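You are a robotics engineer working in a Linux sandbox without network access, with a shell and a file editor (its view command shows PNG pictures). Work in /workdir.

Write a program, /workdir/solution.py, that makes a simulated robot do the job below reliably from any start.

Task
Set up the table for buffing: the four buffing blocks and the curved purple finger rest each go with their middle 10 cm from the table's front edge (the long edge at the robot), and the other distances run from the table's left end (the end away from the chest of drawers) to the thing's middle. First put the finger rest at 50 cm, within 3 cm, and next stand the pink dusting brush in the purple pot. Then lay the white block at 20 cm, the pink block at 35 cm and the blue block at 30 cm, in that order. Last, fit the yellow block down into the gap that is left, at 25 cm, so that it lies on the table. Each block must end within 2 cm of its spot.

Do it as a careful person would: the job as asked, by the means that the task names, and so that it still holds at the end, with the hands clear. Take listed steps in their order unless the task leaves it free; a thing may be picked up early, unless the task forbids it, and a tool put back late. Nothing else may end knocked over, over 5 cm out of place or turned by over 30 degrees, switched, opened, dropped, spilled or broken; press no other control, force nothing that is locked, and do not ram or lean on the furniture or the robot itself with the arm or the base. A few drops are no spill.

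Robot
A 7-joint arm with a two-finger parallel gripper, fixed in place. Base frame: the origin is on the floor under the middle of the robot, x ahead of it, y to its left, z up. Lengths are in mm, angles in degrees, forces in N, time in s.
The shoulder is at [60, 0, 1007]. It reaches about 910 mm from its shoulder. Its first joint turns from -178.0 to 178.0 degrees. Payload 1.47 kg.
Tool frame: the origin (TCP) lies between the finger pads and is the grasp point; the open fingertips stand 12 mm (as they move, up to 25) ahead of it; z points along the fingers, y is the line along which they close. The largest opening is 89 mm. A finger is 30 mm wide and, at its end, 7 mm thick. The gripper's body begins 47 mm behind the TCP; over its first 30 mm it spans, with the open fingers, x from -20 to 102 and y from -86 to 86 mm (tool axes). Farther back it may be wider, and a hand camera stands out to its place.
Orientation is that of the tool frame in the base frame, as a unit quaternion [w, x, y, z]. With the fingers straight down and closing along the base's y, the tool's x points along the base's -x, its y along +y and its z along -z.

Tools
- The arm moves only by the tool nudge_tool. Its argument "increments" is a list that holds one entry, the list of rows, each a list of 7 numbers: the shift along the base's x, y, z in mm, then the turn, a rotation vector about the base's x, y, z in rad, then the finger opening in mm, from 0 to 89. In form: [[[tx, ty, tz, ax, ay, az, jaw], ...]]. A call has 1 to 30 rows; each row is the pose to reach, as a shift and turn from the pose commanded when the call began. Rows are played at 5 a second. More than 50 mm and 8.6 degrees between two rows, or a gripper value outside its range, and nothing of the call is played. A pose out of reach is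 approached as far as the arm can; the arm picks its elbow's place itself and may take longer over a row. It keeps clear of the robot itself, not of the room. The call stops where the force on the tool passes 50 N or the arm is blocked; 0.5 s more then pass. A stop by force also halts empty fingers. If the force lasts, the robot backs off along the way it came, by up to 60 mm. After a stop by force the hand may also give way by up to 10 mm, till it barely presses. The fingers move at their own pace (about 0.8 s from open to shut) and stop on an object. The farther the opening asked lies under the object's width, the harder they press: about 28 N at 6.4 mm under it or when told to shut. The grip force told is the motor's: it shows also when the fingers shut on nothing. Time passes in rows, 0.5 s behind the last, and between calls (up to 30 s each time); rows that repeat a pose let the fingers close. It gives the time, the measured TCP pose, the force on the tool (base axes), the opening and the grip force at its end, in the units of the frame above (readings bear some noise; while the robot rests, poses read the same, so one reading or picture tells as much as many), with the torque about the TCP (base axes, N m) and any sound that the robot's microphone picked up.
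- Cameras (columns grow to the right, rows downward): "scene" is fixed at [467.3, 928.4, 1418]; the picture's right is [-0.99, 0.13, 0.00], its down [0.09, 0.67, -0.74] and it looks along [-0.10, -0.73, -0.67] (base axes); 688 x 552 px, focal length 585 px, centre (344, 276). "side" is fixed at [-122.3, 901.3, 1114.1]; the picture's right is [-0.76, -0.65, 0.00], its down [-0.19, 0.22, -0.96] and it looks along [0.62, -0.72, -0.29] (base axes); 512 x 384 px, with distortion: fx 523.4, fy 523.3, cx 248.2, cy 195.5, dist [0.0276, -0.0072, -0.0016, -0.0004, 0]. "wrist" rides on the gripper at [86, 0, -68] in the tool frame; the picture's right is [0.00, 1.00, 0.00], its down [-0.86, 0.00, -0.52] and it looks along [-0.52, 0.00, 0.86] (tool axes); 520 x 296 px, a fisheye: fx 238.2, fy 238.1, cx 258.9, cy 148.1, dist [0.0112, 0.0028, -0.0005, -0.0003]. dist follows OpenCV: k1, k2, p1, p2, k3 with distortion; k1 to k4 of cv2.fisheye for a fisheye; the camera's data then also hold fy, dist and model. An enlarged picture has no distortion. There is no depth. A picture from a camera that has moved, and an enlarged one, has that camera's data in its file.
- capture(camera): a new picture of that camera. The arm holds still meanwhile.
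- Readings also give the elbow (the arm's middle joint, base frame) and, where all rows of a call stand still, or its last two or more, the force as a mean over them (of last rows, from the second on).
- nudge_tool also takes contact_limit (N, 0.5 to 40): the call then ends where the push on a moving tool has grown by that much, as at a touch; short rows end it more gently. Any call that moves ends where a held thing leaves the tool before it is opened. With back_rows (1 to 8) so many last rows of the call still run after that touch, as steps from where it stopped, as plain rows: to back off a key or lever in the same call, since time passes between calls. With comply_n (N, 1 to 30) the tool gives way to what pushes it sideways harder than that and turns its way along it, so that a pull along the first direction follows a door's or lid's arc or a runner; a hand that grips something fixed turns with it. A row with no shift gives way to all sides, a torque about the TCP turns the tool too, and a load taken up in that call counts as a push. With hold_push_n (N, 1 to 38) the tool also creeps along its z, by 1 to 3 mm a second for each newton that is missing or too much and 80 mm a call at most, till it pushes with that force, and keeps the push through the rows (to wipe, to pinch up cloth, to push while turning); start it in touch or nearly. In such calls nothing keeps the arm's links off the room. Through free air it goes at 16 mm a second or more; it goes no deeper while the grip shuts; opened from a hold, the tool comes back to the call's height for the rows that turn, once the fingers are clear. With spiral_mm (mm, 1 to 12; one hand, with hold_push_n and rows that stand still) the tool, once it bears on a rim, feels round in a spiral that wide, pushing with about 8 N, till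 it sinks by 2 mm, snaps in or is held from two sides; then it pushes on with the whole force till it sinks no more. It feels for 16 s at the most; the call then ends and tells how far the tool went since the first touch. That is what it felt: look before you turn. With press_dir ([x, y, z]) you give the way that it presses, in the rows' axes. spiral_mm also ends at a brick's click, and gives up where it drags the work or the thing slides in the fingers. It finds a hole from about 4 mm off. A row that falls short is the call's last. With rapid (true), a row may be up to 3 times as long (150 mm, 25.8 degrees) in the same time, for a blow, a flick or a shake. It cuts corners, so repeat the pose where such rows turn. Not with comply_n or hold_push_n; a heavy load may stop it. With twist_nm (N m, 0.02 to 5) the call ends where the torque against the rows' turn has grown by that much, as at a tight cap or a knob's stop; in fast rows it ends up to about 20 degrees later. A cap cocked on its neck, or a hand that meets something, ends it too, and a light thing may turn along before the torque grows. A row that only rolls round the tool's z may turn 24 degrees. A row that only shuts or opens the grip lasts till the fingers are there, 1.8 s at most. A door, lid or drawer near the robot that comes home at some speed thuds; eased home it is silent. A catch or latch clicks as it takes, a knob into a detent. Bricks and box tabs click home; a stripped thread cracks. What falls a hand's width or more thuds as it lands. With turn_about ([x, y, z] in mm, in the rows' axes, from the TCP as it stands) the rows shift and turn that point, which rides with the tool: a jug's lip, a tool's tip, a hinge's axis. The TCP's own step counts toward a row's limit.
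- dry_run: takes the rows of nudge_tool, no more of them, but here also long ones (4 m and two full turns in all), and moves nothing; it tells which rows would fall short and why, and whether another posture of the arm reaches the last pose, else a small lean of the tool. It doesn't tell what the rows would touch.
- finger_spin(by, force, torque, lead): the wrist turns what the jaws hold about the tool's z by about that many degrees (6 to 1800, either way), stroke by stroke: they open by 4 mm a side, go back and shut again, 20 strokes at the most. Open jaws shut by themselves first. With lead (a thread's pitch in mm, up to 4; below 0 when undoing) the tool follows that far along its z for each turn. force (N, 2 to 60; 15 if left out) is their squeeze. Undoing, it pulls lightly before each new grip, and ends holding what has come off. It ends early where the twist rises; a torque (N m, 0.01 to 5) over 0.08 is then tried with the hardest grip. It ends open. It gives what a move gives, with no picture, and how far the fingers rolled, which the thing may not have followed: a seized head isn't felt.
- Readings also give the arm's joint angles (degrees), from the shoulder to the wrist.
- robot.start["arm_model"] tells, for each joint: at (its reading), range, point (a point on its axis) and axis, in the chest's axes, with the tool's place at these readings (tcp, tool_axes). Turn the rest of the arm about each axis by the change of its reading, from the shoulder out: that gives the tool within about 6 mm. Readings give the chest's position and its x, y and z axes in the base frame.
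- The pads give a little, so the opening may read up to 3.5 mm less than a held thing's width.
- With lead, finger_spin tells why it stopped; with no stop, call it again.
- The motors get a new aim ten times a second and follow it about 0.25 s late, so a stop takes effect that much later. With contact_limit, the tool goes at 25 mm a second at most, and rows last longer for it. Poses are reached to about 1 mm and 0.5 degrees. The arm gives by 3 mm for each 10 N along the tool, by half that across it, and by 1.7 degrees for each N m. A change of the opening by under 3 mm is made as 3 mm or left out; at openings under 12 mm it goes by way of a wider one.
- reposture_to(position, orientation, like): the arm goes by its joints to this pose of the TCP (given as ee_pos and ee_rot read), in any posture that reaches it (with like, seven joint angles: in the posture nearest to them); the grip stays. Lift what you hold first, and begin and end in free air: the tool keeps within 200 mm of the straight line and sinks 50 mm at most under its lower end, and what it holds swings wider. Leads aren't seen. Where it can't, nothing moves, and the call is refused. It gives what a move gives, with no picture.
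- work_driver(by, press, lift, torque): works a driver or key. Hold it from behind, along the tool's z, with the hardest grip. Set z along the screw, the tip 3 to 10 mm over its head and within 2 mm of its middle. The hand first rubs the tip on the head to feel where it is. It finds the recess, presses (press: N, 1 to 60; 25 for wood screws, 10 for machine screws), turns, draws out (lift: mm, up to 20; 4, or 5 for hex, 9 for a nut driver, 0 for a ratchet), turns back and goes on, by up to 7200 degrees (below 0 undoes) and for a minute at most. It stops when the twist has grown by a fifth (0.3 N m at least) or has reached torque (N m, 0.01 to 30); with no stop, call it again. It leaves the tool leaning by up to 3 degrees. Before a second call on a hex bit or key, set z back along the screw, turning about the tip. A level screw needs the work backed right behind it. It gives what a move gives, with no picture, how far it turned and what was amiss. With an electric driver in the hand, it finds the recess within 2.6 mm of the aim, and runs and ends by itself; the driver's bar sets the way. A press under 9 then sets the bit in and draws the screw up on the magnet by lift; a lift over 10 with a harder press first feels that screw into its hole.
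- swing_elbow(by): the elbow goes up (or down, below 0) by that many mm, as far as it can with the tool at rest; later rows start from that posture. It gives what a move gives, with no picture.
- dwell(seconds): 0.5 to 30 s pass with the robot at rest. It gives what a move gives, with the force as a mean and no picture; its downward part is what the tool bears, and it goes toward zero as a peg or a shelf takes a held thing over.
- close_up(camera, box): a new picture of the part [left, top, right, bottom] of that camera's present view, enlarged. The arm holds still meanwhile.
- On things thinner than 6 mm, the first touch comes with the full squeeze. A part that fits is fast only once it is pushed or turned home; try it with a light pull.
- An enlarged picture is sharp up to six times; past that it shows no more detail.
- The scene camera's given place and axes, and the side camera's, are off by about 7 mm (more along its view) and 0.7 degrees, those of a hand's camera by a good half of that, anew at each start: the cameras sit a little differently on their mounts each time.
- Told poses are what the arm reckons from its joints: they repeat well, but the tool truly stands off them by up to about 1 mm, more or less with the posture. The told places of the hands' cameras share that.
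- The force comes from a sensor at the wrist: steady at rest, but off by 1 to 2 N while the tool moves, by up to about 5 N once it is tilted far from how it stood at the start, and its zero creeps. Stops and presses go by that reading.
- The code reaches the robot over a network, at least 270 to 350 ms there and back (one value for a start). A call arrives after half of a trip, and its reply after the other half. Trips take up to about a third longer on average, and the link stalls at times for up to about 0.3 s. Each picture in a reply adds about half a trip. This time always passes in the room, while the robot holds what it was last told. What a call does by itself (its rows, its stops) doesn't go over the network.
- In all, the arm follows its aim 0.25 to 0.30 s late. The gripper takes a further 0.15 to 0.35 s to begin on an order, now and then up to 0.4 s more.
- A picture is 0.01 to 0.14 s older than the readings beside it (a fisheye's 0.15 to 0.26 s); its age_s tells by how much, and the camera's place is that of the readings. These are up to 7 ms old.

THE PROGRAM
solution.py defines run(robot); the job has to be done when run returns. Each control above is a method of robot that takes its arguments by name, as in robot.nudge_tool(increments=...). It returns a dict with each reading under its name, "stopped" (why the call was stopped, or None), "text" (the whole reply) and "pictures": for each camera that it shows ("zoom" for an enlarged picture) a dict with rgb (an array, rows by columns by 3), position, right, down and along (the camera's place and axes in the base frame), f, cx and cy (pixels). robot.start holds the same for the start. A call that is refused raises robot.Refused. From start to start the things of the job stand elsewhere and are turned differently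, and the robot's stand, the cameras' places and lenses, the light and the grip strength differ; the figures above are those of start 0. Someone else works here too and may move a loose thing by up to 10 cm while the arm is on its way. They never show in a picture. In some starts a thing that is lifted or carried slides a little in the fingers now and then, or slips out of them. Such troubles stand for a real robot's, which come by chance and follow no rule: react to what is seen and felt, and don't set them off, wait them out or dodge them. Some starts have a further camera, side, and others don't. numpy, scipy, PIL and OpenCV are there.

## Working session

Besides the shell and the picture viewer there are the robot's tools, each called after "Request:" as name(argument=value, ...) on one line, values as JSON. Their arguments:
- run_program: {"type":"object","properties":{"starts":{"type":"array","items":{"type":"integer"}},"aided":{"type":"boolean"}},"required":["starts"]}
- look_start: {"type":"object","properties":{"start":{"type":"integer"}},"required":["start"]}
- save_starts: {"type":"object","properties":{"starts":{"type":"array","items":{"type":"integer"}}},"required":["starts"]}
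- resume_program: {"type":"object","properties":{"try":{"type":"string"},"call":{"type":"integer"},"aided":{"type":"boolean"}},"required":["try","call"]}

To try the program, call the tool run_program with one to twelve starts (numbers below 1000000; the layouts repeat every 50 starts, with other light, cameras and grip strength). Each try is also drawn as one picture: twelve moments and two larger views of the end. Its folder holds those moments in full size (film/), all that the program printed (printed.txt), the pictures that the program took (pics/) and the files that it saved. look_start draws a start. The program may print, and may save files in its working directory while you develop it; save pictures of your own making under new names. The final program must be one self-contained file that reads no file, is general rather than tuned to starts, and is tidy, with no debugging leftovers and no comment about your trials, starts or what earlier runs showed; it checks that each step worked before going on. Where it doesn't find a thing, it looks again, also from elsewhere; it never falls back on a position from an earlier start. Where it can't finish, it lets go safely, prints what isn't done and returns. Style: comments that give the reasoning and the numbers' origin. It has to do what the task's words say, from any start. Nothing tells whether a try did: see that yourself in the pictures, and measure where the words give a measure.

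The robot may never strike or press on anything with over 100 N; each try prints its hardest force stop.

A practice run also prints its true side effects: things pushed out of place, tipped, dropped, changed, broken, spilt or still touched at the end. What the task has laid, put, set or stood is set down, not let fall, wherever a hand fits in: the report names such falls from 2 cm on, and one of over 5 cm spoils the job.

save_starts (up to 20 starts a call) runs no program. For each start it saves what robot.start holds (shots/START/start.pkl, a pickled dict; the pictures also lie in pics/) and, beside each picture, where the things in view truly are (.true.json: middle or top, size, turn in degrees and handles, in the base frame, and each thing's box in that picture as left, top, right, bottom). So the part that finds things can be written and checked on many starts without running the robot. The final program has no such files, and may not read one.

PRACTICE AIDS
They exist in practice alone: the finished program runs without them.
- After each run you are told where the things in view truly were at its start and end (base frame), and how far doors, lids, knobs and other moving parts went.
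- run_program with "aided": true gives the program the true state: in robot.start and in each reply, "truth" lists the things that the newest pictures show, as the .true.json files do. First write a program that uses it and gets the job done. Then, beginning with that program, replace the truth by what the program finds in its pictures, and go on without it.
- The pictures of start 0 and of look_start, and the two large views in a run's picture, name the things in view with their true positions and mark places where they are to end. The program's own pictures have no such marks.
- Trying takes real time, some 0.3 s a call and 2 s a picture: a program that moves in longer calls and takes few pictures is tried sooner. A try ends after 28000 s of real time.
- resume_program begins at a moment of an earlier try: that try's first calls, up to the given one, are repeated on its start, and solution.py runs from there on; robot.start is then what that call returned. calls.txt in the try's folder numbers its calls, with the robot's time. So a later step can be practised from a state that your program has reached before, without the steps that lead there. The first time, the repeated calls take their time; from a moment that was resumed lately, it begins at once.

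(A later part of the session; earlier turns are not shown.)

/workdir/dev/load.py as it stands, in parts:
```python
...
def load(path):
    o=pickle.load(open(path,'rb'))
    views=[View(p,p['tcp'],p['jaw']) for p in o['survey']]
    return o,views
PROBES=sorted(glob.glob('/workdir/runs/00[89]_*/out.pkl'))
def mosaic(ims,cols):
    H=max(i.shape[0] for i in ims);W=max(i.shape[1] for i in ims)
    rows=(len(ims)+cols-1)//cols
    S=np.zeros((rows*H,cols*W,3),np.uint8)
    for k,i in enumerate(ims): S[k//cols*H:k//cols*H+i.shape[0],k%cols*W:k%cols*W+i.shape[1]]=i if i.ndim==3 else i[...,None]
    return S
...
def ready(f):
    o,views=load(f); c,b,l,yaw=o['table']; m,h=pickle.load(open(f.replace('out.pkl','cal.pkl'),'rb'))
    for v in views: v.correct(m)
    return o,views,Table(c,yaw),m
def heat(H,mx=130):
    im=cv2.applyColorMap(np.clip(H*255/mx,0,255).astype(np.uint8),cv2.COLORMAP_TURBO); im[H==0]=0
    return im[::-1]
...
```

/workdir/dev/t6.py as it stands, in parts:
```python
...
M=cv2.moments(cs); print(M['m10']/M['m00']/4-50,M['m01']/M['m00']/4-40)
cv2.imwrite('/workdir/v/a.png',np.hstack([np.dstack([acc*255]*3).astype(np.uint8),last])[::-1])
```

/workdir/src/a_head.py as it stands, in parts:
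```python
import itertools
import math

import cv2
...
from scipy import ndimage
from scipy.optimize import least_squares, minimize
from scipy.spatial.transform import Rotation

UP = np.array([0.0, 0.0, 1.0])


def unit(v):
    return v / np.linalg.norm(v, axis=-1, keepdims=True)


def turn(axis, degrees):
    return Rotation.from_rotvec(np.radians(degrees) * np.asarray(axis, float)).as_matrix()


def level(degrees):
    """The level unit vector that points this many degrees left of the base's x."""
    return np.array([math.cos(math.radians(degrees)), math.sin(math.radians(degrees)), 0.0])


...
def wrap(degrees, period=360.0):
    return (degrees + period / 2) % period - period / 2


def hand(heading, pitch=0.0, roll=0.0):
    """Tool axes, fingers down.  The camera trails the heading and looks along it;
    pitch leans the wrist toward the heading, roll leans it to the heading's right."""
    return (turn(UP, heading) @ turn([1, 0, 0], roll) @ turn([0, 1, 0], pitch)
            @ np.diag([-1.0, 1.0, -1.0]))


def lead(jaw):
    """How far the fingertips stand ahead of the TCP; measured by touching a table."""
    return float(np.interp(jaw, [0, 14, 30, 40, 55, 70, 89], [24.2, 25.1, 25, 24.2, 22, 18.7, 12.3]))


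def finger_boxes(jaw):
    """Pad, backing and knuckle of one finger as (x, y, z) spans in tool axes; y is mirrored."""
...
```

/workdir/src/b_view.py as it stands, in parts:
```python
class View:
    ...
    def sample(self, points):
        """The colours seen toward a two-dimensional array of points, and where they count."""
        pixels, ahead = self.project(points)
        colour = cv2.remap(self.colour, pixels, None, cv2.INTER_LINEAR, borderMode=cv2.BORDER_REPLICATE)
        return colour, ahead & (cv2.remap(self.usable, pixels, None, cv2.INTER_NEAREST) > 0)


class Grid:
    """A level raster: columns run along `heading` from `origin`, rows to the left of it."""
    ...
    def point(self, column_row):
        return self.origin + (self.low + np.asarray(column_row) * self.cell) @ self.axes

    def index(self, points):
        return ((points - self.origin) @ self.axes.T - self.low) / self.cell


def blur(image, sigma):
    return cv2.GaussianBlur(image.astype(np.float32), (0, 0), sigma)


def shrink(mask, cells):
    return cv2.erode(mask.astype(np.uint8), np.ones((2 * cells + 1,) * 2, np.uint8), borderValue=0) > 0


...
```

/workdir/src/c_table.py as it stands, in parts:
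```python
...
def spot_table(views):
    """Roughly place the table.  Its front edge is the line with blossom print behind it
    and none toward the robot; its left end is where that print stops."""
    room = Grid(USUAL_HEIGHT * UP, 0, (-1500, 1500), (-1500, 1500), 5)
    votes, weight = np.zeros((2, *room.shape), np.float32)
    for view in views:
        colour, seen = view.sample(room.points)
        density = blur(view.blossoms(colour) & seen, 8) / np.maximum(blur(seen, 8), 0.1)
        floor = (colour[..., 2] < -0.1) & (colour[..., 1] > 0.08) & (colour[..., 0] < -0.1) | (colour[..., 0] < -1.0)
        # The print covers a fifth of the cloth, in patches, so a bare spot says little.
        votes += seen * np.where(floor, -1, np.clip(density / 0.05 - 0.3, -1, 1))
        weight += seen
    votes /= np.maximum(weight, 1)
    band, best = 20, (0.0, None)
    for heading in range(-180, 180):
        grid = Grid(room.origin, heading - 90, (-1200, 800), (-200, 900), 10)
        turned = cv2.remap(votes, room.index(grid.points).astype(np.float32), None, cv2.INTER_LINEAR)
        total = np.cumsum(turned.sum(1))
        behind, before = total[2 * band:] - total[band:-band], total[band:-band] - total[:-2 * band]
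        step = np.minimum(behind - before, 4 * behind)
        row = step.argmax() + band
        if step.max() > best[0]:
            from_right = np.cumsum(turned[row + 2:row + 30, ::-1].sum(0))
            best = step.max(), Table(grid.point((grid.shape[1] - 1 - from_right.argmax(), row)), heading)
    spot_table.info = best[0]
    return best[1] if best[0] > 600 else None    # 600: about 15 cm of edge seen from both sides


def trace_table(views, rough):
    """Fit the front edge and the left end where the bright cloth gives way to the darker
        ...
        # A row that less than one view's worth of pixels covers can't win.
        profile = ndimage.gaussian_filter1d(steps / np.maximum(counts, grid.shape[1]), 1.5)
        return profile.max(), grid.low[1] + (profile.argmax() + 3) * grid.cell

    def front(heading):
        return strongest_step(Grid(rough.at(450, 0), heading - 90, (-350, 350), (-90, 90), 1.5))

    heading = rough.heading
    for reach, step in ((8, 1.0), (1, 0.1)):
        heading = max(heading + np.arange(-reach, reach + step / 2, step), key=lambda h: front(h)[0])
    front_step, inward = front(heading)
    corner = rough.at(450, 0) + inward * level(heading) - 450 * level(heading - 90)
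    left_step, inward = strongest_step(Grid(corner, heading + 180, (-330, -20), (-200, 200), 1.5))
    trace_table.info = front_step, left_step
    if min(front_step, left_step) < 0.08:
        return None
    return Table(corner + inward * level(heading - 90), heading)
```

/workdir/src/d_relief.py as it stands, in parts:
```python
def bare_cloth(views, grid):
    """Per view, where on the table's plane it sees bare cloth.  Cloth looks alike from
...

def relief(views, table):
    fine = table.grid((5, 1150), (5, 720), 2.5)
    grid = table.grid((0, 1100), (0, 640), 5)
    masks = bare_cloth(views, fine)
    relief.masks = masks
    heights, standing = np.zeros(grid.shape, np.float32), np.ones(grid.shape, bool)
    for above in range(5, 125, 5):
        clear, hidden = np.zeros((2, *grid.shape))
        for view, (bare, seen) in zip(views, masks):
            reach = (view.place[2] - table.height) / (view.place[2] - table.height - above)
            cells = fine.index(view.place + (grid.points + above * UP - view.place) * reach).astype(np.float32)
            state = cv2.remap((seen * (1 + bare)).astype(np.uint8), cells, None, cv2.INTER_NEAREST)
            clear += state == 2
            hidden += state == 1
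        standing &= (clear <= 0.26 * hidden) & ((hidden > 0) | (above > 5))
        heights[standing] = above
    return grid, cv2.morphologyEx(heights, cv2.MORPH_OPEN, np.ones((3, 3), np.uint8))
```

```bash
cd /workdir; cat dev/arm0.py dev/load.py; cat dev/probe4.py | tail -80
```

```text
import math, pickle, time
import numpy as np, cv2
from scipy.spatial.transform import Rotation as Rot
UP=np.array([0,0,1.])
def unit(v): return v/np.linalg.norm(v,axis=-1,keepdims=True)
def turn(axis,deg): return Rot.from_rotvec(np.radians(deg)*np.asarray(axis,float)).as_matrix()
def hand(heading,pitch=0.,roll=0.):
    return turn(UP,heading)@turn([1,0,0],roll)@turn([0,1,0],pitch)@np.diag([-1.,1,-1])
def q2R(q): return Rot.from_quat([q[1],q[2],q[3],q[0]]).as_matrix()
class Arm:
    def __init__(s,robot):
        s.r=robot; s.take(robot.start); s.jaw=89.
        m=robot.start['arm_model']; pt=np.array(m['point']); 
        s.sh=np.array(robot.start['chest position'])+pt[1]
        s.upper=np.linalg.norm(pt[3]-pt[1]); s.fore=np.linalg.norm(pt[5]-pt[3])
        z=np.array(m['tool_axes'])[2]; d=np.array(m['tcp'])-pt[5]
        s.length=d@z; s.offset=np.linalg.norm(d-s.length*z)
        s.kink=math.acos(np.array(m['axis'][4])@unit(pt[5]-pt[3]))
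    def take(s,rep):
        s.rep=rep; s.p=np.array(rep['ee_pos'],float); s.R=q2R(rep['ee_rot'])
    def posture(s,p,R):
        z=R[:,2]; F=p-s.length*z-s.sh; f=unit(F)
        for _ in range(4):
            n=unit(f-(f@z)*z); W=F-s.offset*n; d=np.linalg.norm(W)
            dip=math.acos(np.clip((d*d+s.fore**2-s.upper**2)/(2*d*s.fore),-1,1))
            w=W/d; f=w*math.cos(dip+s.kink)-unit(UP-w[2]*w)*math.sin(dip+s.kink)
        rise=math.acos(np.clip((d*d+s.upper**2-s.fore**2)/(2*d*s.upper),-1,1))
        side=unit(np.cross(UP,w)); under=np.cross(side,f)
        j=np.degrees([math.atan2(w[1],w[0]),math.acos(w[2])-rise,0,rise+dip,math.atan2(np.cross(under,z)@f,under@z),math.acos(f@z),math.atan2(np.cross(n,R[:,0])@z,n@R[:,0])])+[0,-10.1,0,22.9,0,0,0]
        return s.upper+s.fore-d, j[6], j[5], j
    def jump(s,p,R):
        q=Rot.from_matrix(R).as_quat()
        s.take(s.r.reposture_to(position=[float(x) for x in p],orientation=[float(q[i]) for i in (3,0,1,2)],like=[float(x) for x in s.posture(p,R)[3]]))
        return s.rep
    def way(s,p0,R0,p1,R1,step=45,ang=8):
        swing=Rot.align_vectors([R1[:,2]],[R0[:,2]])[0]
        rest=Rot.from_matrix((swing.as_matrix()@R0).T@R1).as_rotvec()[2]
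        j0=s.posture(p0,R0)[1]; j1=s.posture(p1,R1)[1]
        return swing,rest,j0,j1
    def move(s,p,R=None,jaw=None,step=45,ang=8,**kw):
        p=np.array(p,float); R=s.R if R is None else R
        if jaw is not None: s.jaw=jaw
        p0,R0=s.p,s.R
        swing=Rot.align_vectors([R[:,2]],[R0[:,2]])[0].as_rotvec()
        Rs=Rot.from_rotvec(swing).as_matrix()@R0
        spin=Rot.from_matrix(Rs.T@R).as_rotvec()[2]
        j=s.rep['joint angles'][6]
        free=(s.posture(p,Rs)[1]-s.posture(p0,R0)[1]+180)%360-180
        end=j+free+math.degrees(spin)
        if abs(end)>185: spin-=math.copysign(2*math.pi,end)
        n=max(1,math.ceil(np.linalg.norm(p-p0)/step),math.ceil(math.degrees(math.hypot(np.linalg.norm(swing),spin))/ang))
        poses=[(p0+(p-p0)*t,Rot.from_rotvec(swing*t).as_matrix()@R0@turn(UP,math.degrees(spin)*t)) for t in np.arange(1,n+1)/n]
        for i in range(0,n,20):
            rows=[[*(q-s.p),*Rot.from_matrix(Q@s.R.T).as_rotvec(),s.jaw] for q,Q in poses[i:i+20]]
            if i+20>=n: rows+=[rows[-1]]*2
            s.take(s.r.nudge_tool(increments=[[[float(x) for x in r] for r in rows]],**kw))
            if s.rep['stopped']: break
        return s.rep
def table_of(robot):
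    t=[x for x in robot.start['truth'] if x['name']=='table front strip'][0]
    a=math.radians(t['yaw']+90)
    back=np.array([math.cos(a),math.sin(a),0]); left=np.array([-math.sin(a),math.cos(a),0])
    o=np.array(t['top'])-135*back+750*left
    return o,back,left,t['yaw']+90
import pickle,glob,time,sys,os
exec(''.join(open(f).read() for f in sorted(glob.glob('/workdir/src/*.py'))))
np.set_printoptions(suppress=True,precision=2,linewidth=200)
def load(path):
    o=pickle.load(open(path,'rb'))
    views=[View(p,p['tcp'],p['jaw']) for p in o['survey']]
    return o,views
PROBES=sorted(glob.glob('/workdir/runs/00[89]_*/out.pkl'))
def mosaic(ims,cols):
    H=max(i.shape[0] for i in ims);W=max(i.shape[1] for i in ims)
    rows=(len(ims)+cols-1)//cols
    S=np.zeros((rows*H,cols*W,3),np.uint8)
    for k,i in enumerate(ims): S[k//cols*H:k//cols*H+i.shape[0],k%cols*W:k%cols*W+i.shape[1]]=i if i.ndim==3 else i[...,None]
    return S
def tobgr(c):
    g=c[...,0]-(c[...,1]+c[...,2])/3
    return np.clip(np.exp(np.dstack([g+c[...,2],g,g+c[...,1]]))*200-8,0,255).astype(np.uint8)
def ready(f):
    o,views=load(f); c,b,l,yaw=o['table']; m,h=pickle.load(open(f.replace('out.pkl','cal.pkl'),'rb'))
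    for v in views: v.correct(m)
    return o,views,Table(c,yaw),m
def heat(H,mx=130):
    im=cv2.applyColorMap(np.clip(H*255/mx,0,255).astype(np.uint8),cv2.COLORMAP_TURBO); im[H==0]=0
    return im[::-1]
def truths(truth):
    out={}; k=0
    for t in truth:
        n={'glitter finger rest':'rest','dusting brush':'brush','brush pot':'pot'}.get(t['name'])
        if t['name']=='buffing block': n=['white','pink','blue','yellow'][k]; k+=1
        if n: out[n]=(np.array(t['centre']),t['yaw'],t.get('tilt',0))
    return out
FULL={'rest':'finger rest','brush':'brush','pot':'pot','white':'white block','pink':'pink block','blue':'blue block','yellow':'yellow block'}
def error(t,tr):
    c,yaw=tr[0],tr[1]
    if t.name=='finger rest': yaw+=56
    return np.array([*(t.place-c)[:2],wrap(t.heading-yaw,t.shape.period),t.score])
class Arm:
    def __init__(s,robot):
        s.r=robot; s.take(robot.start); s.jaw=89.
        m=robot.start['arm_model']; pt=np.array(m['point']); 
        s.sh=np.array(robot.start['chest position'])+pt[1]
        s.upper=np.linalg.norm(pt[3]-pt[1]); s.fore=np.linalg.norm(pt[5]-pt[3])
        z=np.array(m['tool_axes'])[2]; d=np.array(m['tcp'])-pt[5]
        s.length=d@z; s.offset=np.linalg.norm(d-s.length*z)
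        s.kink=math.acos(np.array(m['axis'][4])@unit(pt[5]-pt[3]))
    def take(s,rep):
        s.rep=rep; s.p=np.array(rep['ee_pos'],float); s.R=q2R(rep['ee_rot'])
    def posture(s,p,R):
        z=R[:,2]; F=p-s.length*z-s.sh; f=unit(F)
        for _ in range(4):
            n=unit(f-(f@z)*z); W=F-s.offset*n; d=np.linalg.norm(W)
            dip=math.acos(np.clip((d*d+s.fore**2-s.upper**2)/(2*d*s.fore),-1,1))
            w=W/d; f=w*math.cos(dip+s.kink)-unit(UP-w[2]*w)*math.sin(dip+s.kink)
        rise=math.acos(np.clip((d*d+s.upper**2-s.fore**2)/(2*d*s.upper),-1,1))
        side=unit(np.cross(UP,w)); under=np.cross(side,f)
        j=np.degrees([math.atan2(w[1],w[0]),math.acos(w[2])-rise,0,rise+dip,math.atan2(np.cross(under,z)@f,under@z),math.acos(f@z),math.atan2(np.cross(n,R[:,0])@z,n@R[:,0])])+[0,-10.1,0,22.9,0,0,0]
        return s.upper+s.fore-d, j[6], j[5], j
    def jump(s,p,R):
        q=Rot.from_matrix(R).as_quat()
        s.take(s.r.reposture_to(position=[float(x) for x in p],orientation=[float(q[i]) for i in (3,0,1,2)],like=[float(x) for x in s.posture(p,R)[3]]))
        return s.rep
    def way(s,p0,R0,p1,R1,step=45,ang=8):
        swing=Rot.align_vectors([R1[:,2]],[R0[:,2]])[0]
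        rest=Rot.from_matrix((swing.as_matrix()@R0).T@R1).as_rotvec()[2]
        j0=s.posture(p0,R0)[1]; j1=s.posture(p1,R1)[1]
        return swing,rest,j0,j1
    def move(s,p,R=None,jaw=None,step=45,ang=8,**kw):
        p=np.array(p,float); R=s.R if R is None else R
        if jaw is not None: s.jaw=jaw
        p0,R0=s.p,s.R
        swing=Rot.align_vectors([R[:,2]],[R0[:,2]])[0].as_rotvec()
        Rs=Rot.from_rotvec(swing).as_matrix()@R0
        spin=Rot.from_matrix(Rs.T@R).as_rotvec()[2]
        j=s.rep['joint angles'][6]
        free=(s.posture(p,Rs)[1]-s.posture(p0,R0)[1]+180)%360-180
        end=j+free+math.degrees(spin)
        if abs(end)>185: spin-=math.copysign(2*math.pi,end)
        n=max(1,math.ceil(np.linalg.norm(p-p0)/step),math.ceil(math.degrees(math.hypot(np.linalg.norm(swing),spin))/ang))
        poses=[(p0+(p-p0)*t,Rot.from_rotvec(swing*t).as_matrix()@R0@turn(UP,math.degrees(spin)*t)) for t in np.arange(1,n+1)/n]
        for i in range(0,n,20):
            rows=[[*(q-s.p),*Rot.from_matrix(Q@s.R.T).as_rotvec(),s.jaw] for q,Q in poses[i:i+20]]
            if i+20>=n: rows+=[rows[-1]]*2
            s.take(s.r.nudge_tool(increments=[[[float(x) for x in r] for r in rows]],**kw))
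            if s.rep['stopped']: break
        return s.rep
def table_of(robot):
    t=[x for x in robot.start['truth'] if x['name']=='table front strip'][0]
    a=math.radians(t['yaw']+90)
    back=np.array([math.cos(a),math.sin(a),0]); left=np.array([-math.sin(a),math.cos(a),0])
    o=np.array(t['top'])-135*back+750*left
    return o,back,left,t['yaw']+90
CAM=np.array([86,0,-68.])
def run(robot):
    A=Arm(robot); o,b,l,yaw=table_of(robot)
    P=lambda u,v,h:o+v*b-u*l+[0,0,h]
    out={'start':robot.start,'table':(o,b,l,yaw),'survey':[],'near':[]}
    log=open('log.txt','w')
    def look(c,R):
        c=c.copy()
        while A.posture(c-R@CAM,R)[0]<20: c-=10*unit((c-A.sh)*[1,1,0])
        r=A.jump(c-R@CAM,R)
        print(np.round(c-o),np.round(A.p-(c-R@CAM),1),r['stopped'],r['joint angles'],np.round(A.posture(A.p,A.R)[3]),r['clock'],file=log)
        r=robot.capture(camera='wrist'); p=r['pictures']['wrist']; p['tcp']=(A.p,A.R); p['truth']=r['truth']; p['jaw']=A.rep['gripper_width']
        return p
    for u,v,h,hd,pit in [(500,30,330,-25,0),(250,0,330,10,0),(120,120,310,-130,25),(170,360,320,-160,25),(400,400,330,-180,22),(620,400,320,-180,22),(850,400,330,-170,22),(720,170,320,-75,5),(400,210,350,-180,20)]:
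        out['survey'].append(look(P(u,v,h),hand(yaw+hd,pit)))
    for t in robot.start['truth']:
        if t['name'] in('glitter finger rest','dusting brush','brush pot','buffing block'):
            c=np.array(t['centre']); c[2]=760+210; 
            far=np.hypot(c[0]-60,c[1])>690
            c+=b*(20 if far else 86)
            p=look(c,hand(yaw+180,30 if far else 0)); 
            r=robot.close_up(camera='wrist',box=[150,10,370,230]); z=r['pictures']['zoom']; z['tcp']=p['tcp']; z['jaw']=p['jaw']
            out['near'].append((t,p,z))
    pickle.dump(out,open('out.pkl','wb')); log.close()
    A.jump(P(600,-150,300)+l*330,hand(yaw)); robot.close_up(camera='wrist',box=[230,0,290,60])
```

View /workdir/start0/pics/000_scene.png

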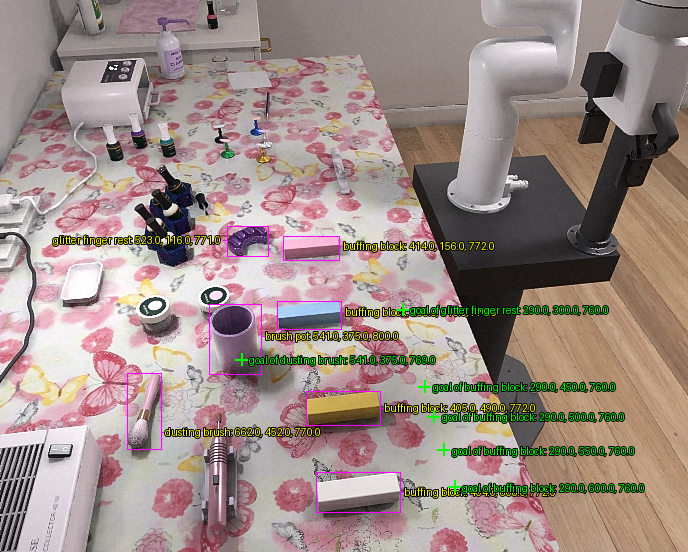

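```bash
cd /workdir; ls runs runs/009_start2 shots/0 shots/0/pics v dev; python3 -c "
import json
t=json.load(open('shots/0/pics/000_scene.true.json'))
t=t if isinstance(t,list) else t.get('things',t)
for x in t: print({k:v for k,v in x.items() if k!='box'})
"; cat tab.py
```

```text
dev:
arm0.py
base.py
load.py
probe3.py
probe4.py
t1.py
t2.py
t3.py
t4.py
t5.py
t6.py
t7.py

runs:
002_start1
005_start0
006_start0
007_start27
008_start27
008_start4
009_start11
009_start18
009_start2
009_start22
009_start35
009_start36
009_start7
009_start77

runs/009_start2:
cal.pkl
calls.txt
film
film.png
log.txt
out.pkl
pics
printed.txt
solution.py

shots/0:
pics
start.pkl

shots/0/pics:
000_scene.json
000_scene.png
000_scene.true.json
000_side.json
000_side.png
000_side.true.json
000_wrist.json
000_wrist.png
000_wrist.true.json

v:
a.png
s1.png
w1.png
{'name': 'glitter finger rest', 'centre': [523.0, 116.0, 771.0], 'size': [70.0, 63.0, 22.0], 'yaw': -114.0, 'tilt': 0, 'foot_top_z': [760.0, 782.0]}
{'name': 'table front strip', 'top': [325.0, 50.0, 760.0], 'size': [1440.0, 250.0], 'yaw': -90.0}
{'name': 'dusting brush', 'centre': [662.0, 452.0, 770.0], 'size': [114.0, 24.0, 25.0], 'yaw': 83.0, 'tilt': 18, 'foot_top_z': [751.0, 788.0]}
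{'name': 'brush pot', 'centre': [541.0, 375.0, 800.0], 'size': [62.0, 62.0, 80.0], 'yaw': 161.0, 'tilt': 0, 'foot_top_z': [760.0, 840.0]}
{'name': 'buffing block', 'centre': [404.0, 608.0, 772.0], 'size': [95.0, 25.0, 25.0], 'yaw': 0.0, 'tilt': 0, 'foot_top_z': [760.0, 785.0]}
{'name': 'buffing block', 'centre': [414.0, 156.0, 772.0], 'size': [95.0, 25.0, 25.0], 'yaw': 0.0, 'tilt': 0, 'foot_top_z': [760.0, 785.0]}
{'name': 'buffing block', 'centre': [433.0, 315.0, 772.0], 'size': [95.0, 25.0, 25.0], 'yaw': 0.0, 'tilt': 0, 'foot_top_z': [760.0, 785.0]}
{'name': 'buffing block', 'centre': [405.0, 490.0, 772.0], 'size': [95.0, 25.0, 25.0], 'yaw': 0.0, 'tilt': 0, 'foot_top_z': [760.0, 785.0]}
import json,pickle,glob,os,sys
for s in sorted(int(x) for x in os.listdir('shots')):
    d=pickle.load(open(f'shots/{s}/start.pkl','rb'))
    t=json.load(open(f'shots/{s}/pics/000_scene.true.json'))['things']
    out=[]
    for x in t:
        out.append(f"{x['name'].split()[-1][:5]} {[int(v) for v in x.get('centre',x.get('top',[]))]} {x.get('yaw')}")
    print(s,d['ee_pos'],list(d['pictures']),d['pictures']['scene']['position'],d['pictures']['scene']['f'],d['chest position'][2])
    print('     ',' | '.join(out))
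```

```bash
cd /workdir; python3 - <<'E'
import pickle
d=pickle.load(open('shots/0/start.pkl','rb'))
print(d.keys()); print(d['arm_model'])
E
cat runs/006_start0/calls.txt | head -20; cat runs/006_start0/printed.txt | cut -c1-600 | head -30; cat dev/t7.py
```

```text
dict_keys(['stopped', 'text', 'clock', 'ee_pos', 'ee_rot', 'ft_force', 'wrist_torque', 'gripper_width', 'grasp_force', 'joint angles', 'elbow', 'chest position', 'chest axes', 'pictures', 'arm_model'])
{'at': [87.42, -19.63, 1.0, 121.41, 0.33, 78.24, -91.7], 'range': [[-175.0, 175.0], [-116.0, 118.0], [-175.0, 175.0], [-3.0, 181.0], [-175.0, 175.0], [-95.0, 178.0], [-175.0, 175.0]], 'point': [[60.0, 0.0, 0.0], [60.0, 0.0, 0.0], [55.6, -98.3, 276.0], [56.9, -48.9, 293.6], [66.9, 302.1, 299.5], [66.9, 302.1, 299.5], [69.1, 378.0, 202.5]], 'axis': [[0.0, 0.0, 1.0], [-0.999, 0.045, 0.0], [-0.0151, -0.3356, 0.9419], [-0.9996, 0.0285, -0.0059], [0.0291, 0.9785, -0.2042], [-0.9996, 0.0297, -0.0002], [0.0002, -0.0005, -1.0]], 'slides': [False, False, False, False, False, False, False], 'tcp': [69.1, 377.9, 52.7], 'tool_axes': [[-1.0, 0.0001, -0.0002], [0.0001, 1.0, -0.0005], [0.0002, -0.0005, -1.0]]}
1 2.5 s nudge_tool
2 4.4 s dwell
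3 4.7 s close_up
4 6.9 s nudge_tool
5 8.7 s dwell
6 9.1 s close_up
7 10.7 s nudge_tool
8 12.5 s dwell
9 12.8 s close_up
10 16.6 s nudge_tool
11 18.5 s dwell
12 18.8 s close_up
13 21.4 s nudge_tool
14 23.1 s nudge_tool
15 24.9 s dwell
16 27.6 s nudge_tool
17 29.0 s dwell
18 30.4 s nudge_tool
19 32.3 s dwell
20 34.5 s nudge_tool
88.7
40.0
14.0
40.0
89 88.7 [290.2, 350.4, 772.3] [0.1, -0.5, 1.2] stopped in row 10: the force on the tool changed by as much as was asked; the commanded pose now lies on the row's line, as far along as the tool got 27.6
    [290.2, 350.4, 772.3] [0.31, -0.49, 0.92]
70 69.7 [290.0, 349.7, 778.7] [-0.1, 0.0, 1.4] stopped in row 7: the force on the tool changed by as much as was asked; the commanded pose now lies on the row's line, as far along as the tool got 34.5
    [290.0, 349.7, 778.7] [-0.17, -0.05, 1.11]
55 54.7 [290.0, 350.5, 782.0] [-0.1, 0.2, 1.0] stopped in row 6: the force on the tool changed by as much as was asked; the commanded pose now lies on the row's line, as far along as the tool got 41.2
    [290.1, 350.5, 782.0] [-0.04, 0.17, 0.72]
40 39.6 [289.9, 349.6, 784.2] [-0.2, -0.6, 0.8] stopped in row 6: the force on the tool changed by as much as was asked; the commanded pose now lies on the row's line, as far along as the tool got 47.7
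    [289.9, 349.6, 784.2] [-0.08, -0.5, 0.51]
30 29.5 [290.1, 350.8, 785.0] [0.0, -0.2, 0.7] stopped in row 5: the force on the tool changed by as much as was asked; the commanded pose now lies on the row's line, as far along as the tool got 54.2
    [290.1, 350.8, 784.9] [0.1, -0.24, 0.77]
14 13.7 [289.9, 349.5, 785.1] [0.5, -0.3, 0.8] stopped in row 5: the force on the tool changed by as much as was asked; the commanded pose now lies on the row's line, as far along as the tool got 60.7
    [289.9, 349.5, 785.1] [0.53, -0.22, 0.72]
0 0.0 [290.2, 350.2, 784.2] [0.0, -0.1, 0.5] stopped in row 5: the force on the tool changed by as much as was asked; the commanded pose now lies on the row's line, as far along as the tool got 67.7
    [290.3, 350.2, 784.2] [-0.08, -0.25, 0.65]
pit 20 14.0 [289.6, 349.9, 788.8] [0.1, -0.1, 1.0] stopped in row 9: the force on the tool changed by as much as was asked; the commanded pose now lies on the row's line, as far along as the tool got 75.4
    [289.6, 349.9, 788.8] [0.16, -0.04, 0.56]
pit 45 14.0 [290.7, 349.9, 788.3] [0.2, 0.0, 0.8] stopped in row 10: the force on the tool changed by as much as was asked; the commanded pose now lies on the row's line, as far along as the tool got 83.3
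    [290.6, 349.9, 788.3] [0.32, 0.02, 0.32]
clock: 84.7
ee_pos: [290.6, 349.9, 788.3]
ee_rot: [-0.383, 0.001, 0.924, 0.001]
ft_force: [0.3, 0.0, 0.3]
mean force: [0.32, 0.02, 0.32]
wrist_torque: [-0.01, -0.01, 0.0]
gripper_width: 14.0
grasp_force: 0.0
exec(open('/workdir/dev/load.py').read())
import collections
S=collections.defaultdict(list)
for f in PROBES:
    o,views,T,m=ready(f); tr=truths(o['start']['truth']); t0=time.time()
    for i,(n,x) in enumerate(tr.items()):
        name=FULL[n]; g=T.grid((0,1000),(0,600),2)
        t=search(name,views,g); S[n,'s'].append(error(t,x))
        nr=o['near'][i]
        for kind,p in (('n',nr[1]),('z',nr[2])):
            v=View(p,p['tcp'],p['jaw']); v.correct(m)
            if n=='pot' and '77' in f: continue
            S[n,kind].append(error(search(name,[v],Grid(x[0]*[1,1,0]+760*UP+[11,-7,0],17,(-170,170),(-170,170),2)),x))
        # with the thing masked out: the best false match
        keep=[v.usable.copy() for v in views]
        for v in views:
            pts=np.vstack([t.at(t.shape.outline*1.2,h) for h in (0,t.shape.height)]); cv2.fillConvexPoly(v.usable,cv2.convexHull(v.project(pts)[0].astype(np.int32)),0)
        S[n,'false'].append([search(name,views,g).score,search(name,views[4:5],g).score,search(name,views[8:9],g).score])
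        for v,k in zip(views,keep): v.usable=k
    print(round(time.time()-t0),end=' ')
print()
for k,v in S.items():
    v=np.array(v)
    if k[1]=='false': print(k,v.max(0))
    else: print(k,'mean',v.mean(0),'maxerr',np.abs(v[:,:3]).max(0),'minscore %.2f'%v[:,3].min())
```

```bash
cd /workdir; git init -q 2>/dev/null; rm -rf .git
python3 - <<'E'
import re
p='src/a_head.py'; s=open(p).read()
s=s.replace("import itertools\nimport math\n","import collections\nimport functools\nimport itertools\nimport math\n")
s=s.replace("from scipy.optimize import least_squares, minimize","from scipy.optimize import least_squares")
s=s.replace('''UP = np.array([0.0, 0.0, 1.0])
''','''UP = np.array([0.0, 0.0, 1.0])
FINGERS_DOWN = np.diag([-1.0, 1.0, -1.0])
CAMERA = np.array([86.0, 0.0, -68.0])    # the hand camera, in tool axes


class Mishap(Exception):
    """Something did not go as planned; the step is tried afresh from what is then seen."""
''')
s=s.replace('''    return (turn(UP, heading) @ turn([1, 0, 0], roll) @ turn([0, 1, 0], pitch)
            @ np.diag([-1.0, 1.0, -1.0]))
''','''    return Rotation.from_euler("ZXY", [heading, roll, pitch], degrees=True).as_matrix() @ FINGERS_DOWN


def raised(pose, by):
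    """A pose is the array [x, y, z, heading, pitch, roll] of the TCP."""
    return pose + [0, 0, by, 0, 0, 0]


def to_base(pose, points):
    return pose[:3] + points @ hand(*pose[3:]).T


def to_tool(pose, points):
    return (points - pose[:3]) @ hand(*pose[3:])


def between(start, end, stride, swing):
    """Poses from just after start up to end, at most `stride` mm and `swing` degrees apart."""
    steps = max(np.linalg.norm((end - start)[:3]) / stride, np.linalg.norm((end - start)[3:]) / swing, 1)
    return list(np.linspace(start, end, math.ceil(steps) + 1)[1:])
''')
s=s.rstrip()+'''


@functools.lru_cache(maxsize=None)
def hand_points(jaw):
    """Points on the skin of the hand and wrist in tool axes, from the robot's data and pictures of it."""
    def skin(box, step):
        spans = [np.linspace(low, high, math.ceil((high - low) / step) + 1) for low, high in box]
        points = np.array(list(itertools.product(*spans)))
        return points[(points[:, :, None] == np.array(box)).any((1, 2))]

    elbow_y, elbow_z = (np.interp(jaw, [14, 40, 89], values) for values in ([57, 67, 86], [-42, -50, -68]))
    link = [[x, y, z] for x in (-15, 0, 15) for y, z in np.linspace([jaw / 2 + 18, lead(jaw) - 40], [elbow_y, elbow_z], 5)]
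    finger = np.vstack([skin(box, 8) for box in finger_boxes(jaw)] + [link])
    body = [((-26, 26), (-50, 50), (-80, -45)), ((-37, 37), (-50, 50), (-150, -80)),
            ((-58, -37), (-25, 25), (-120, -82)), ((26, 104), (-18, 18), (-92, -56)),
            ((-45, 45), (-45, 45), (-230, -150))]
    return np.vstack([finger, finger * [1, -1, 1]] + [skin(box, 19) for box in body])


'''
open(p,'w').write(s)

p='src/c_table.py'; s=open(p).read()
s=s.replace("    spot_table.info = best[0]\n","").replace("    trace_table.info = front_step, left_step\n","")
s=s.replace("(-350, 350), (-90, 90), 1.5","(-350, 350), (-120, 120), 1.5").replace("((8, 1.0), (1, 0.1))","((10, 1.0), (1, 0.1))")
open(p,'w').write(s)
E
cat > src/c_shapes.py <<'E'
def inside(outline, step, border):
    """A lattice of points in a polygon, at least `border` from its sides."""
    outline = np.array(outline, np.float32)
    reach = np.arange(-(np.abs(outline).max() // step) * step, np.abs(outline).max() + 1, step)
    return np.array([p for p in itertools.product(reach, reach) if cv2.pointPolygonTest(outline, p, True) >= border])


def mirrored(half):
    """A polygon from its half on the left of its long axis."""
    return np.array(half + [(x, -y) for x, y in half[::-1] if y], float)


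# Where the jaws can take a thing: how far along its own x, the hand's heading against
# that axis, the thing's width there, and how much less this hold is liked than the best.
Hold = collections.namedtuple("Hold", "along turn width cost")


class Shape:
    """A thing as seen from above, about its middle.  `outline` shows at `level_at` above the table
    and the body stands `bulk` beyond it; each patch is (polygon, tint, tolerance) in the colours
    of a View; a match that scores `sure` or more is a sighting."""
    SPAN = 140

    def __init__(self, outline, level_at, height, period, patches, holds=(), plain=False, bulk=0.0, sure=0.28):
        self.outline, self.level_at, self.height = np.array(outline, float), level_at, height
        self.period, self.holds, self.plain, self.sure = period, holds, plain, sure
        self.patches = [(inside(polygon, 5.0, 2.5), np.array(tint), np.array(spread)) for polygon, tint, spread in patches]
        self.radius = np.linalg.norm(self.outline, axis=1).max()
        loop = np.vstack([self.outline, self.outline[:1]])
        run = np.r_[0, np.cumsum(np.linalg.norm(np.diff(loop, axis=0), axis=1))]
        stations = np.linspace(0, run[-1], 57)[:-1] + run[-1] / 112
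        self.rim = np.c_[np.interp(stations, run, loop[:, 0]), np.interp(stations, run, loop[:, 1])]
        sides = np.diff(loop, axis=0)[np.searchsorted(run, stations) - 1]
        self.normals = np.arctan2(-sides[:, 0], sides[:, 1])
        polygon, reach = self.outline.astype(np.float32), range(-self.SPAN, self.SPAN + 1)
        self.distance = -bulk - np.array([[cv2.pointPolygonTest(polygon, (x, y), True) for y in reach] for x in reach])


# Outlines and tints were measured on the things themselves, in close views from above.
BAR = mirrored([(-47.5, 12.5), (47.5, 12.5)])
CRESCENT = mirrored([(-6, 0), (-7, 7), (-11, 16), (-16, 21), (-22, 24), (-20, 28), (-14, 33), (-5, 35.5),
                     (8, 35), (15, 32), (20, 25), (22, 14), (22.5, 0)])
HANDLE = mirrored([(-57, 6.5), (-33, 8), (-3, 6.2), (5.5, 6.5)])
FERRULE = mirrored([(5.5, 7), (22.5, 7.5)])
TUFT = mirrored([(22.5, 7.5), (35, 11), (46, 12.5), (55, 9.5), (60, 3)])
BRUSH = mirrored([(-57, 6.5), (-33, 8), (-3, 6.2), (5.5, 7), (22.5, 7.5), (35, 11), (46, 12.5), (55, 9.5), (60, 3)])
DISC = np.array([level(a)[:2] for a in range(0, 360, 15)])
POT_MOUTH, POT_HEIGHT = 27.0, 80.0


def lengthwise(width, spots):
    """Holds across a long thing; off its middle, its weight pries at the grip."""
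    return [Hold(along, end, width, (along / 12) ** 2) for along in spots for end in (0, 180)]


def block(tint, spread, sure=0.28):
    return Shape(BAR, 25, 25, 180, [(BAR, tint, spread)], lengthwise(25, (0, -15, 15, -30, 30)), plain=True, sure=sure)


SHAPES = {
    "finger rest": Shape(CRESCENT, 14, 22, 360, [(CRESCENT, (-0.7, 0.42, 0.62), (0.7, 0.12, 0.15))],
                         [Hold(6, 90, 33, 0), Hold(6, -90, 33, 0), Hold(2, 0, 71, 12), Hold(2, 180, 71, 12)]),
    "pot": Shape(POT_MOUTH * DISC, POT_HEIGHT, POT_HEIGHT, 1,
                 [(POT_MOUTH * DISC, (-0.9, 0.23, 0.33), (0.7, 0.08, 0.08))], bulk=4),
    # The cloth's own white ground comes closer to this block than its print does to the others.
    "white block": block((0.08, 0.01, 0.02), (0.25, 0.035, 0.03), sure=0.45),
    "pink block": block((0.03, 0.30, 0.16), (0.25, 0.07, 0.04)),
    "blue block": block((-0.03, -0.22, 0.20), (0.3, 0.08, 0.07)),
    "yellow block": block((-0.15, 0.14, -0.63), (0.3, 0.08, 0.14)),
    "brush": Shape(BRUSH, 10, 25, 360, [(HANDLE, (0.0, 0.22, 0.13), (0.25, 0.06, 0.035)),
                                        (FERRULE, (-0.4, 0.22, -0.11), (0.5, 0.1, 0.08)),
                                        (TUFT, (0.03, 0.08, 0.065), (0.25, 0.04, 0.03))],
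                   lengthwise(15, (0, -12, -25, -38))),
}


class Thing:
    """Where a thing lies: the table point under its middle, and the heading of its own x."""

    def __init__(self, name, place, heading, score=0.0):
        self.name, self.shape = name, SHAPES[name]
        self.place, self.heading, self.score = np.array(place, float), heading, score
        self.axes = np.array([level(heading), level(heading + 90)])
        self.sure = score >= self.shape.sure

    def at(self, points, above=0.0):
        return self.place + np.asarray(points) @ self.axes + above * UP

    def body(self):
        return np.vstack([self.at(self.shape.rim, above) for above in (0, self.shape.height)])

    def beside(self, points):
        """The level distance of points from the thing's side; below 0 over it."""
        span = self.shape.SPAN
        cells = np.clip(np.rint((points - self.place) @ self.axes.T), -span, span).astype(int) + span
        return self.shape.distance[cells[:, 0], cells[:, 1]]

    def shown_in(self, view):
        """Whether nearly all of its outline lies in the view, and is seen steeply enough to be measured."""
        _, seen = view.sample(self.at(self.shape.rim, self.shape.level_at)[None])
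        return seen.mean() > 0.8 and unit(view.place - self.at((0, 0), self.shape.level_at))[2] > 0.55


E
python3 - <<'E'
import subprocess
old=open('/workdir/runs/009_start2/solution.py').read()
E
cat >> src/c_shapes.py <<'E'
def evidence(views, grid, shape):
    """Layers for matching a shape, averaged over the views on the plane where its outline shows:
    edge direction (two layers), edge strength, and the likeness to each patch's tint."""
    points = grid.points + shape.level_at * UP
    total, weight = 0.0, 0.0
    for view in views:
        colour, seen = view.sample(points)
        steep = (view.place[2] - points[..., 2]) / np.linalg.norm(points - view.place, axis=2)
        trust = (shrink(seen, 1) * np.clip(steep - 0.3, 0, 1) ** 2).astype(np.float32)[..., None]
        if not trust.any():
            continue
        smooth = blur(colour * [1, 1.5, 1.5], max(0.8 / grid.cell, 0.5))
        dx, dy = (cv2.Sobel(smooth, -1, *order) / (8 * grid.cell) for order in ((1, 0), (0, 1)))
        xx, yy, xy = (dx * dx).sum(2), (dy * dy).sum(2), (dx * dy).sum(2)
        size = np.sqrt(xx + yy) + 1e-6
        # Set against its surroundings, a faint edge counts nearly as much as a bold one.
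        scale = 1 / (size * (blur(size, 3 / grid.cell) + 0.008))
        layers = [(xx - yy) * scale, 2 * xy * scale, np.minimum(size / 0.02, 1)]
        layers += [1 / (1 + (((colour - tint) / spread) ** 2).sum(2) / 4) ** 2 for _, tint, spread in shape.patches]
        total, weight = total + np.dstack(layers) * trust, weight + trust
    if not np.any(weight):
        return np.zeros((3 + len(shape.patches), *grid.shape), np.float32)
    return np.ascontiguousarray(np.moveaxis(total / np.maximum(weight, 1e-3), 2, 0), np.float32)


def match(shape, layers, cell, poses):
    """How well the shape fits at each (column, row, angle); about 1 for a clear sighting."""
    angle = np.radians(poses[:, 2:])
    cos, sin = np.cos(angle) / cell, np.sin(angle) / cell

    def read(layer, points):
        columns = poses[:, :1] + cos * points[:, 0] - sin * points[:, 1]
        rows = poses[:, 1:2] + sin * points[:, 0] + cos * points[:, 1]
        return cv2.remap(layers[layer], columns.astype(np.float32), rows.astype(np.float32), cv2.INTER_LINEAR)

    double = 2 * (shape.normals + angle)
    edges = (read(0, shape.rim) * np.cos(double) + read(1, shape.rim) * np.sin(double)).mean(1)
    tints = np.prod([read(3 + k, points).mean(1) for k, (points, _, _) in enumerate(shape.patches)], axis=0)
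    score = np.maximum(edges, 0) * tints ** (1 / len(shape.patches))
    if shape.plain:
        score *= 1 - 0.7 * read(2, shape.patches[0][0] * [0.95, 0.8]).mean(1)
    return score


def search(name, views, grid):
    """The best sighting of a thing within the grid (of 2 mm cells), refined to a fraction of a millimetre."""
    shape = SHAPES[name]
    layers = evidence(views, grid, shape)
    # Only where the main tint shows nearby is it worth trying all the angles.
    likely = blur(layers[3], 2)
    if len(shape.patches) > 1:
        likely = np.minimum.reduce([cv2.dilate(blur(layer, 1), np.ones((31, 31), np.uint8)) for layer in layers[3:]])
    rows, columns = np.nonzero(likely[::2, ::2] > 0.25)
    if not len(rows):
        return Thing(name, grid.origin, 0.0)
    poses = np.array(np.broadcast_arrays(2.0 * columns[:, None], 2.0 * rows[:, None], np.arange(0, shape.period, 6)))
    poses = poses.reshape(3, -1).T
    soft = np.array([blur(layer, 0.8) for layer in layers])
    scores = np.concatenate([match(shape, soft, grid.cell, poses[k:k + 20000]) for k in range(0, len(poses), 20000)])
    sightings = []
    for _ in range(3):
        column, row, angle = poses[scores.argmax()]
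        sightings.append(refine(Thing(name, grid.point((column, row)), grid.heading + angle), views))
        scores[np.hypot(poses[:, 0] - column, poses[:, 1] - row) * grid.cell < 12] = 0
    return max(sightings, key=lambda thing: thing.score)


def refine(thing, views):
    reach = thing.shape.radius + 20
    grid = Grid(thing.place, thing.heading, (-reach, reach), (-reach, reach), 0.8)
    layers = evidence(views, grid, thing.shape)
    pose = np.array([*grid.index(thing.place), 0.0])
    for step in (2.0, 1.0, 0.4, 0.15):
        poses = pose + step * np.array(list(itertools.product(range(-3, 4), repeat=3)))
        scores = match(thing.shape, layers, grid.cell, poses)
        pose = poses[scores.argmax()]
    return Thing(thing.name, grid.point(pose[:2]), wrap(thing.heading + pose[2]), float(scores.max()))


E
python3 - <<'E'
p='/workdir/src/d_relief.py'; s=open(p).read()
s=s.replace('''def relief(views, table):
    fine = table.grid((5, 1150), (5, 720), 2.5)
    grid = table.grid((0, 1100), (0, 640), 5)
    masks = bare_cloth(views, fine)
    relief.masks = masks
''','''def relief(views, table, things):
    """The height of whatever else stands on the table, on the safe side: space is taken
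    for free only where the views see bare cloth through it.  Returns (grid, heights)."""
    fine = table.grid((5, 1150), (5, 720), 2.5)
    grid = table.grid((-20, 1100), (-20, 640), 5)
    masks = bare_cloth(views, fine)
    for thing, (view, (_, seen)) in itertools.product(things, zip(views, masks)):
        rays = thing.body() - view.place
        cells = fine.index(view.place + rays * (table.height - view.place[2]) / rays[:, 2:])
        shadow = cv2.fillConvexPoly(np.zeros(fine.shape, np.uint8), cv2.convexHull(cells.astype(np.int32)), 1)
        seen &= cv2.dilate(shadow, np.ones((11, 11), np.uint8)) == 0
''')
open(p,'w').write(s.rstrip()+'\n\n\n')
E
for f in src/b_view.py src/c_table.py; do python3 - "$f" <<'E'
import sys
s=open(sys.argv[1]).read().rstrip()+'\n\n\n'; open(sys.argv[1],'w').write(s)
E
done
cat > dev/t8.py <<'E'
exec(open('/workdir/dev/load.py').read())
ims=[]
for f in PROBES[:6]:
    o,views,T,m=ready(f); t0=time.time()
    things=[search(n,views,T.grid((0,1000),(0,600),2)) for n in SHAPES]
    g,H=relief(views,T,things); im=cv2.resize(heat(H),None,fx=3,fy=3,interpolation=cv2.INTER_NEAREST)
    for t in things:
        p=g.index(t.at(t.shape.outline))*3+1; p[:,1]=im.shape[0]-p[:,1]; cv2.polylines(im,[p.astype(np.int32)],True,(255,255,255))
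    cv2.putText(im,f.split('/')[-2],(5,380),0,.5,(255,255,255)); ims.append(im); print(time.time()-t0)
cv2.imwrite('/workdir/v/a.png',mosaic(ims,2))
E
time python3 dev/t8.py
```

```text
8.808751583099365
8.48777151107788
8.398504734039307
7.537613391876221
8.594330310821533
9.031308650970459
real	0m53.177s
user	0m52.496s
sys	0m4.579s
```

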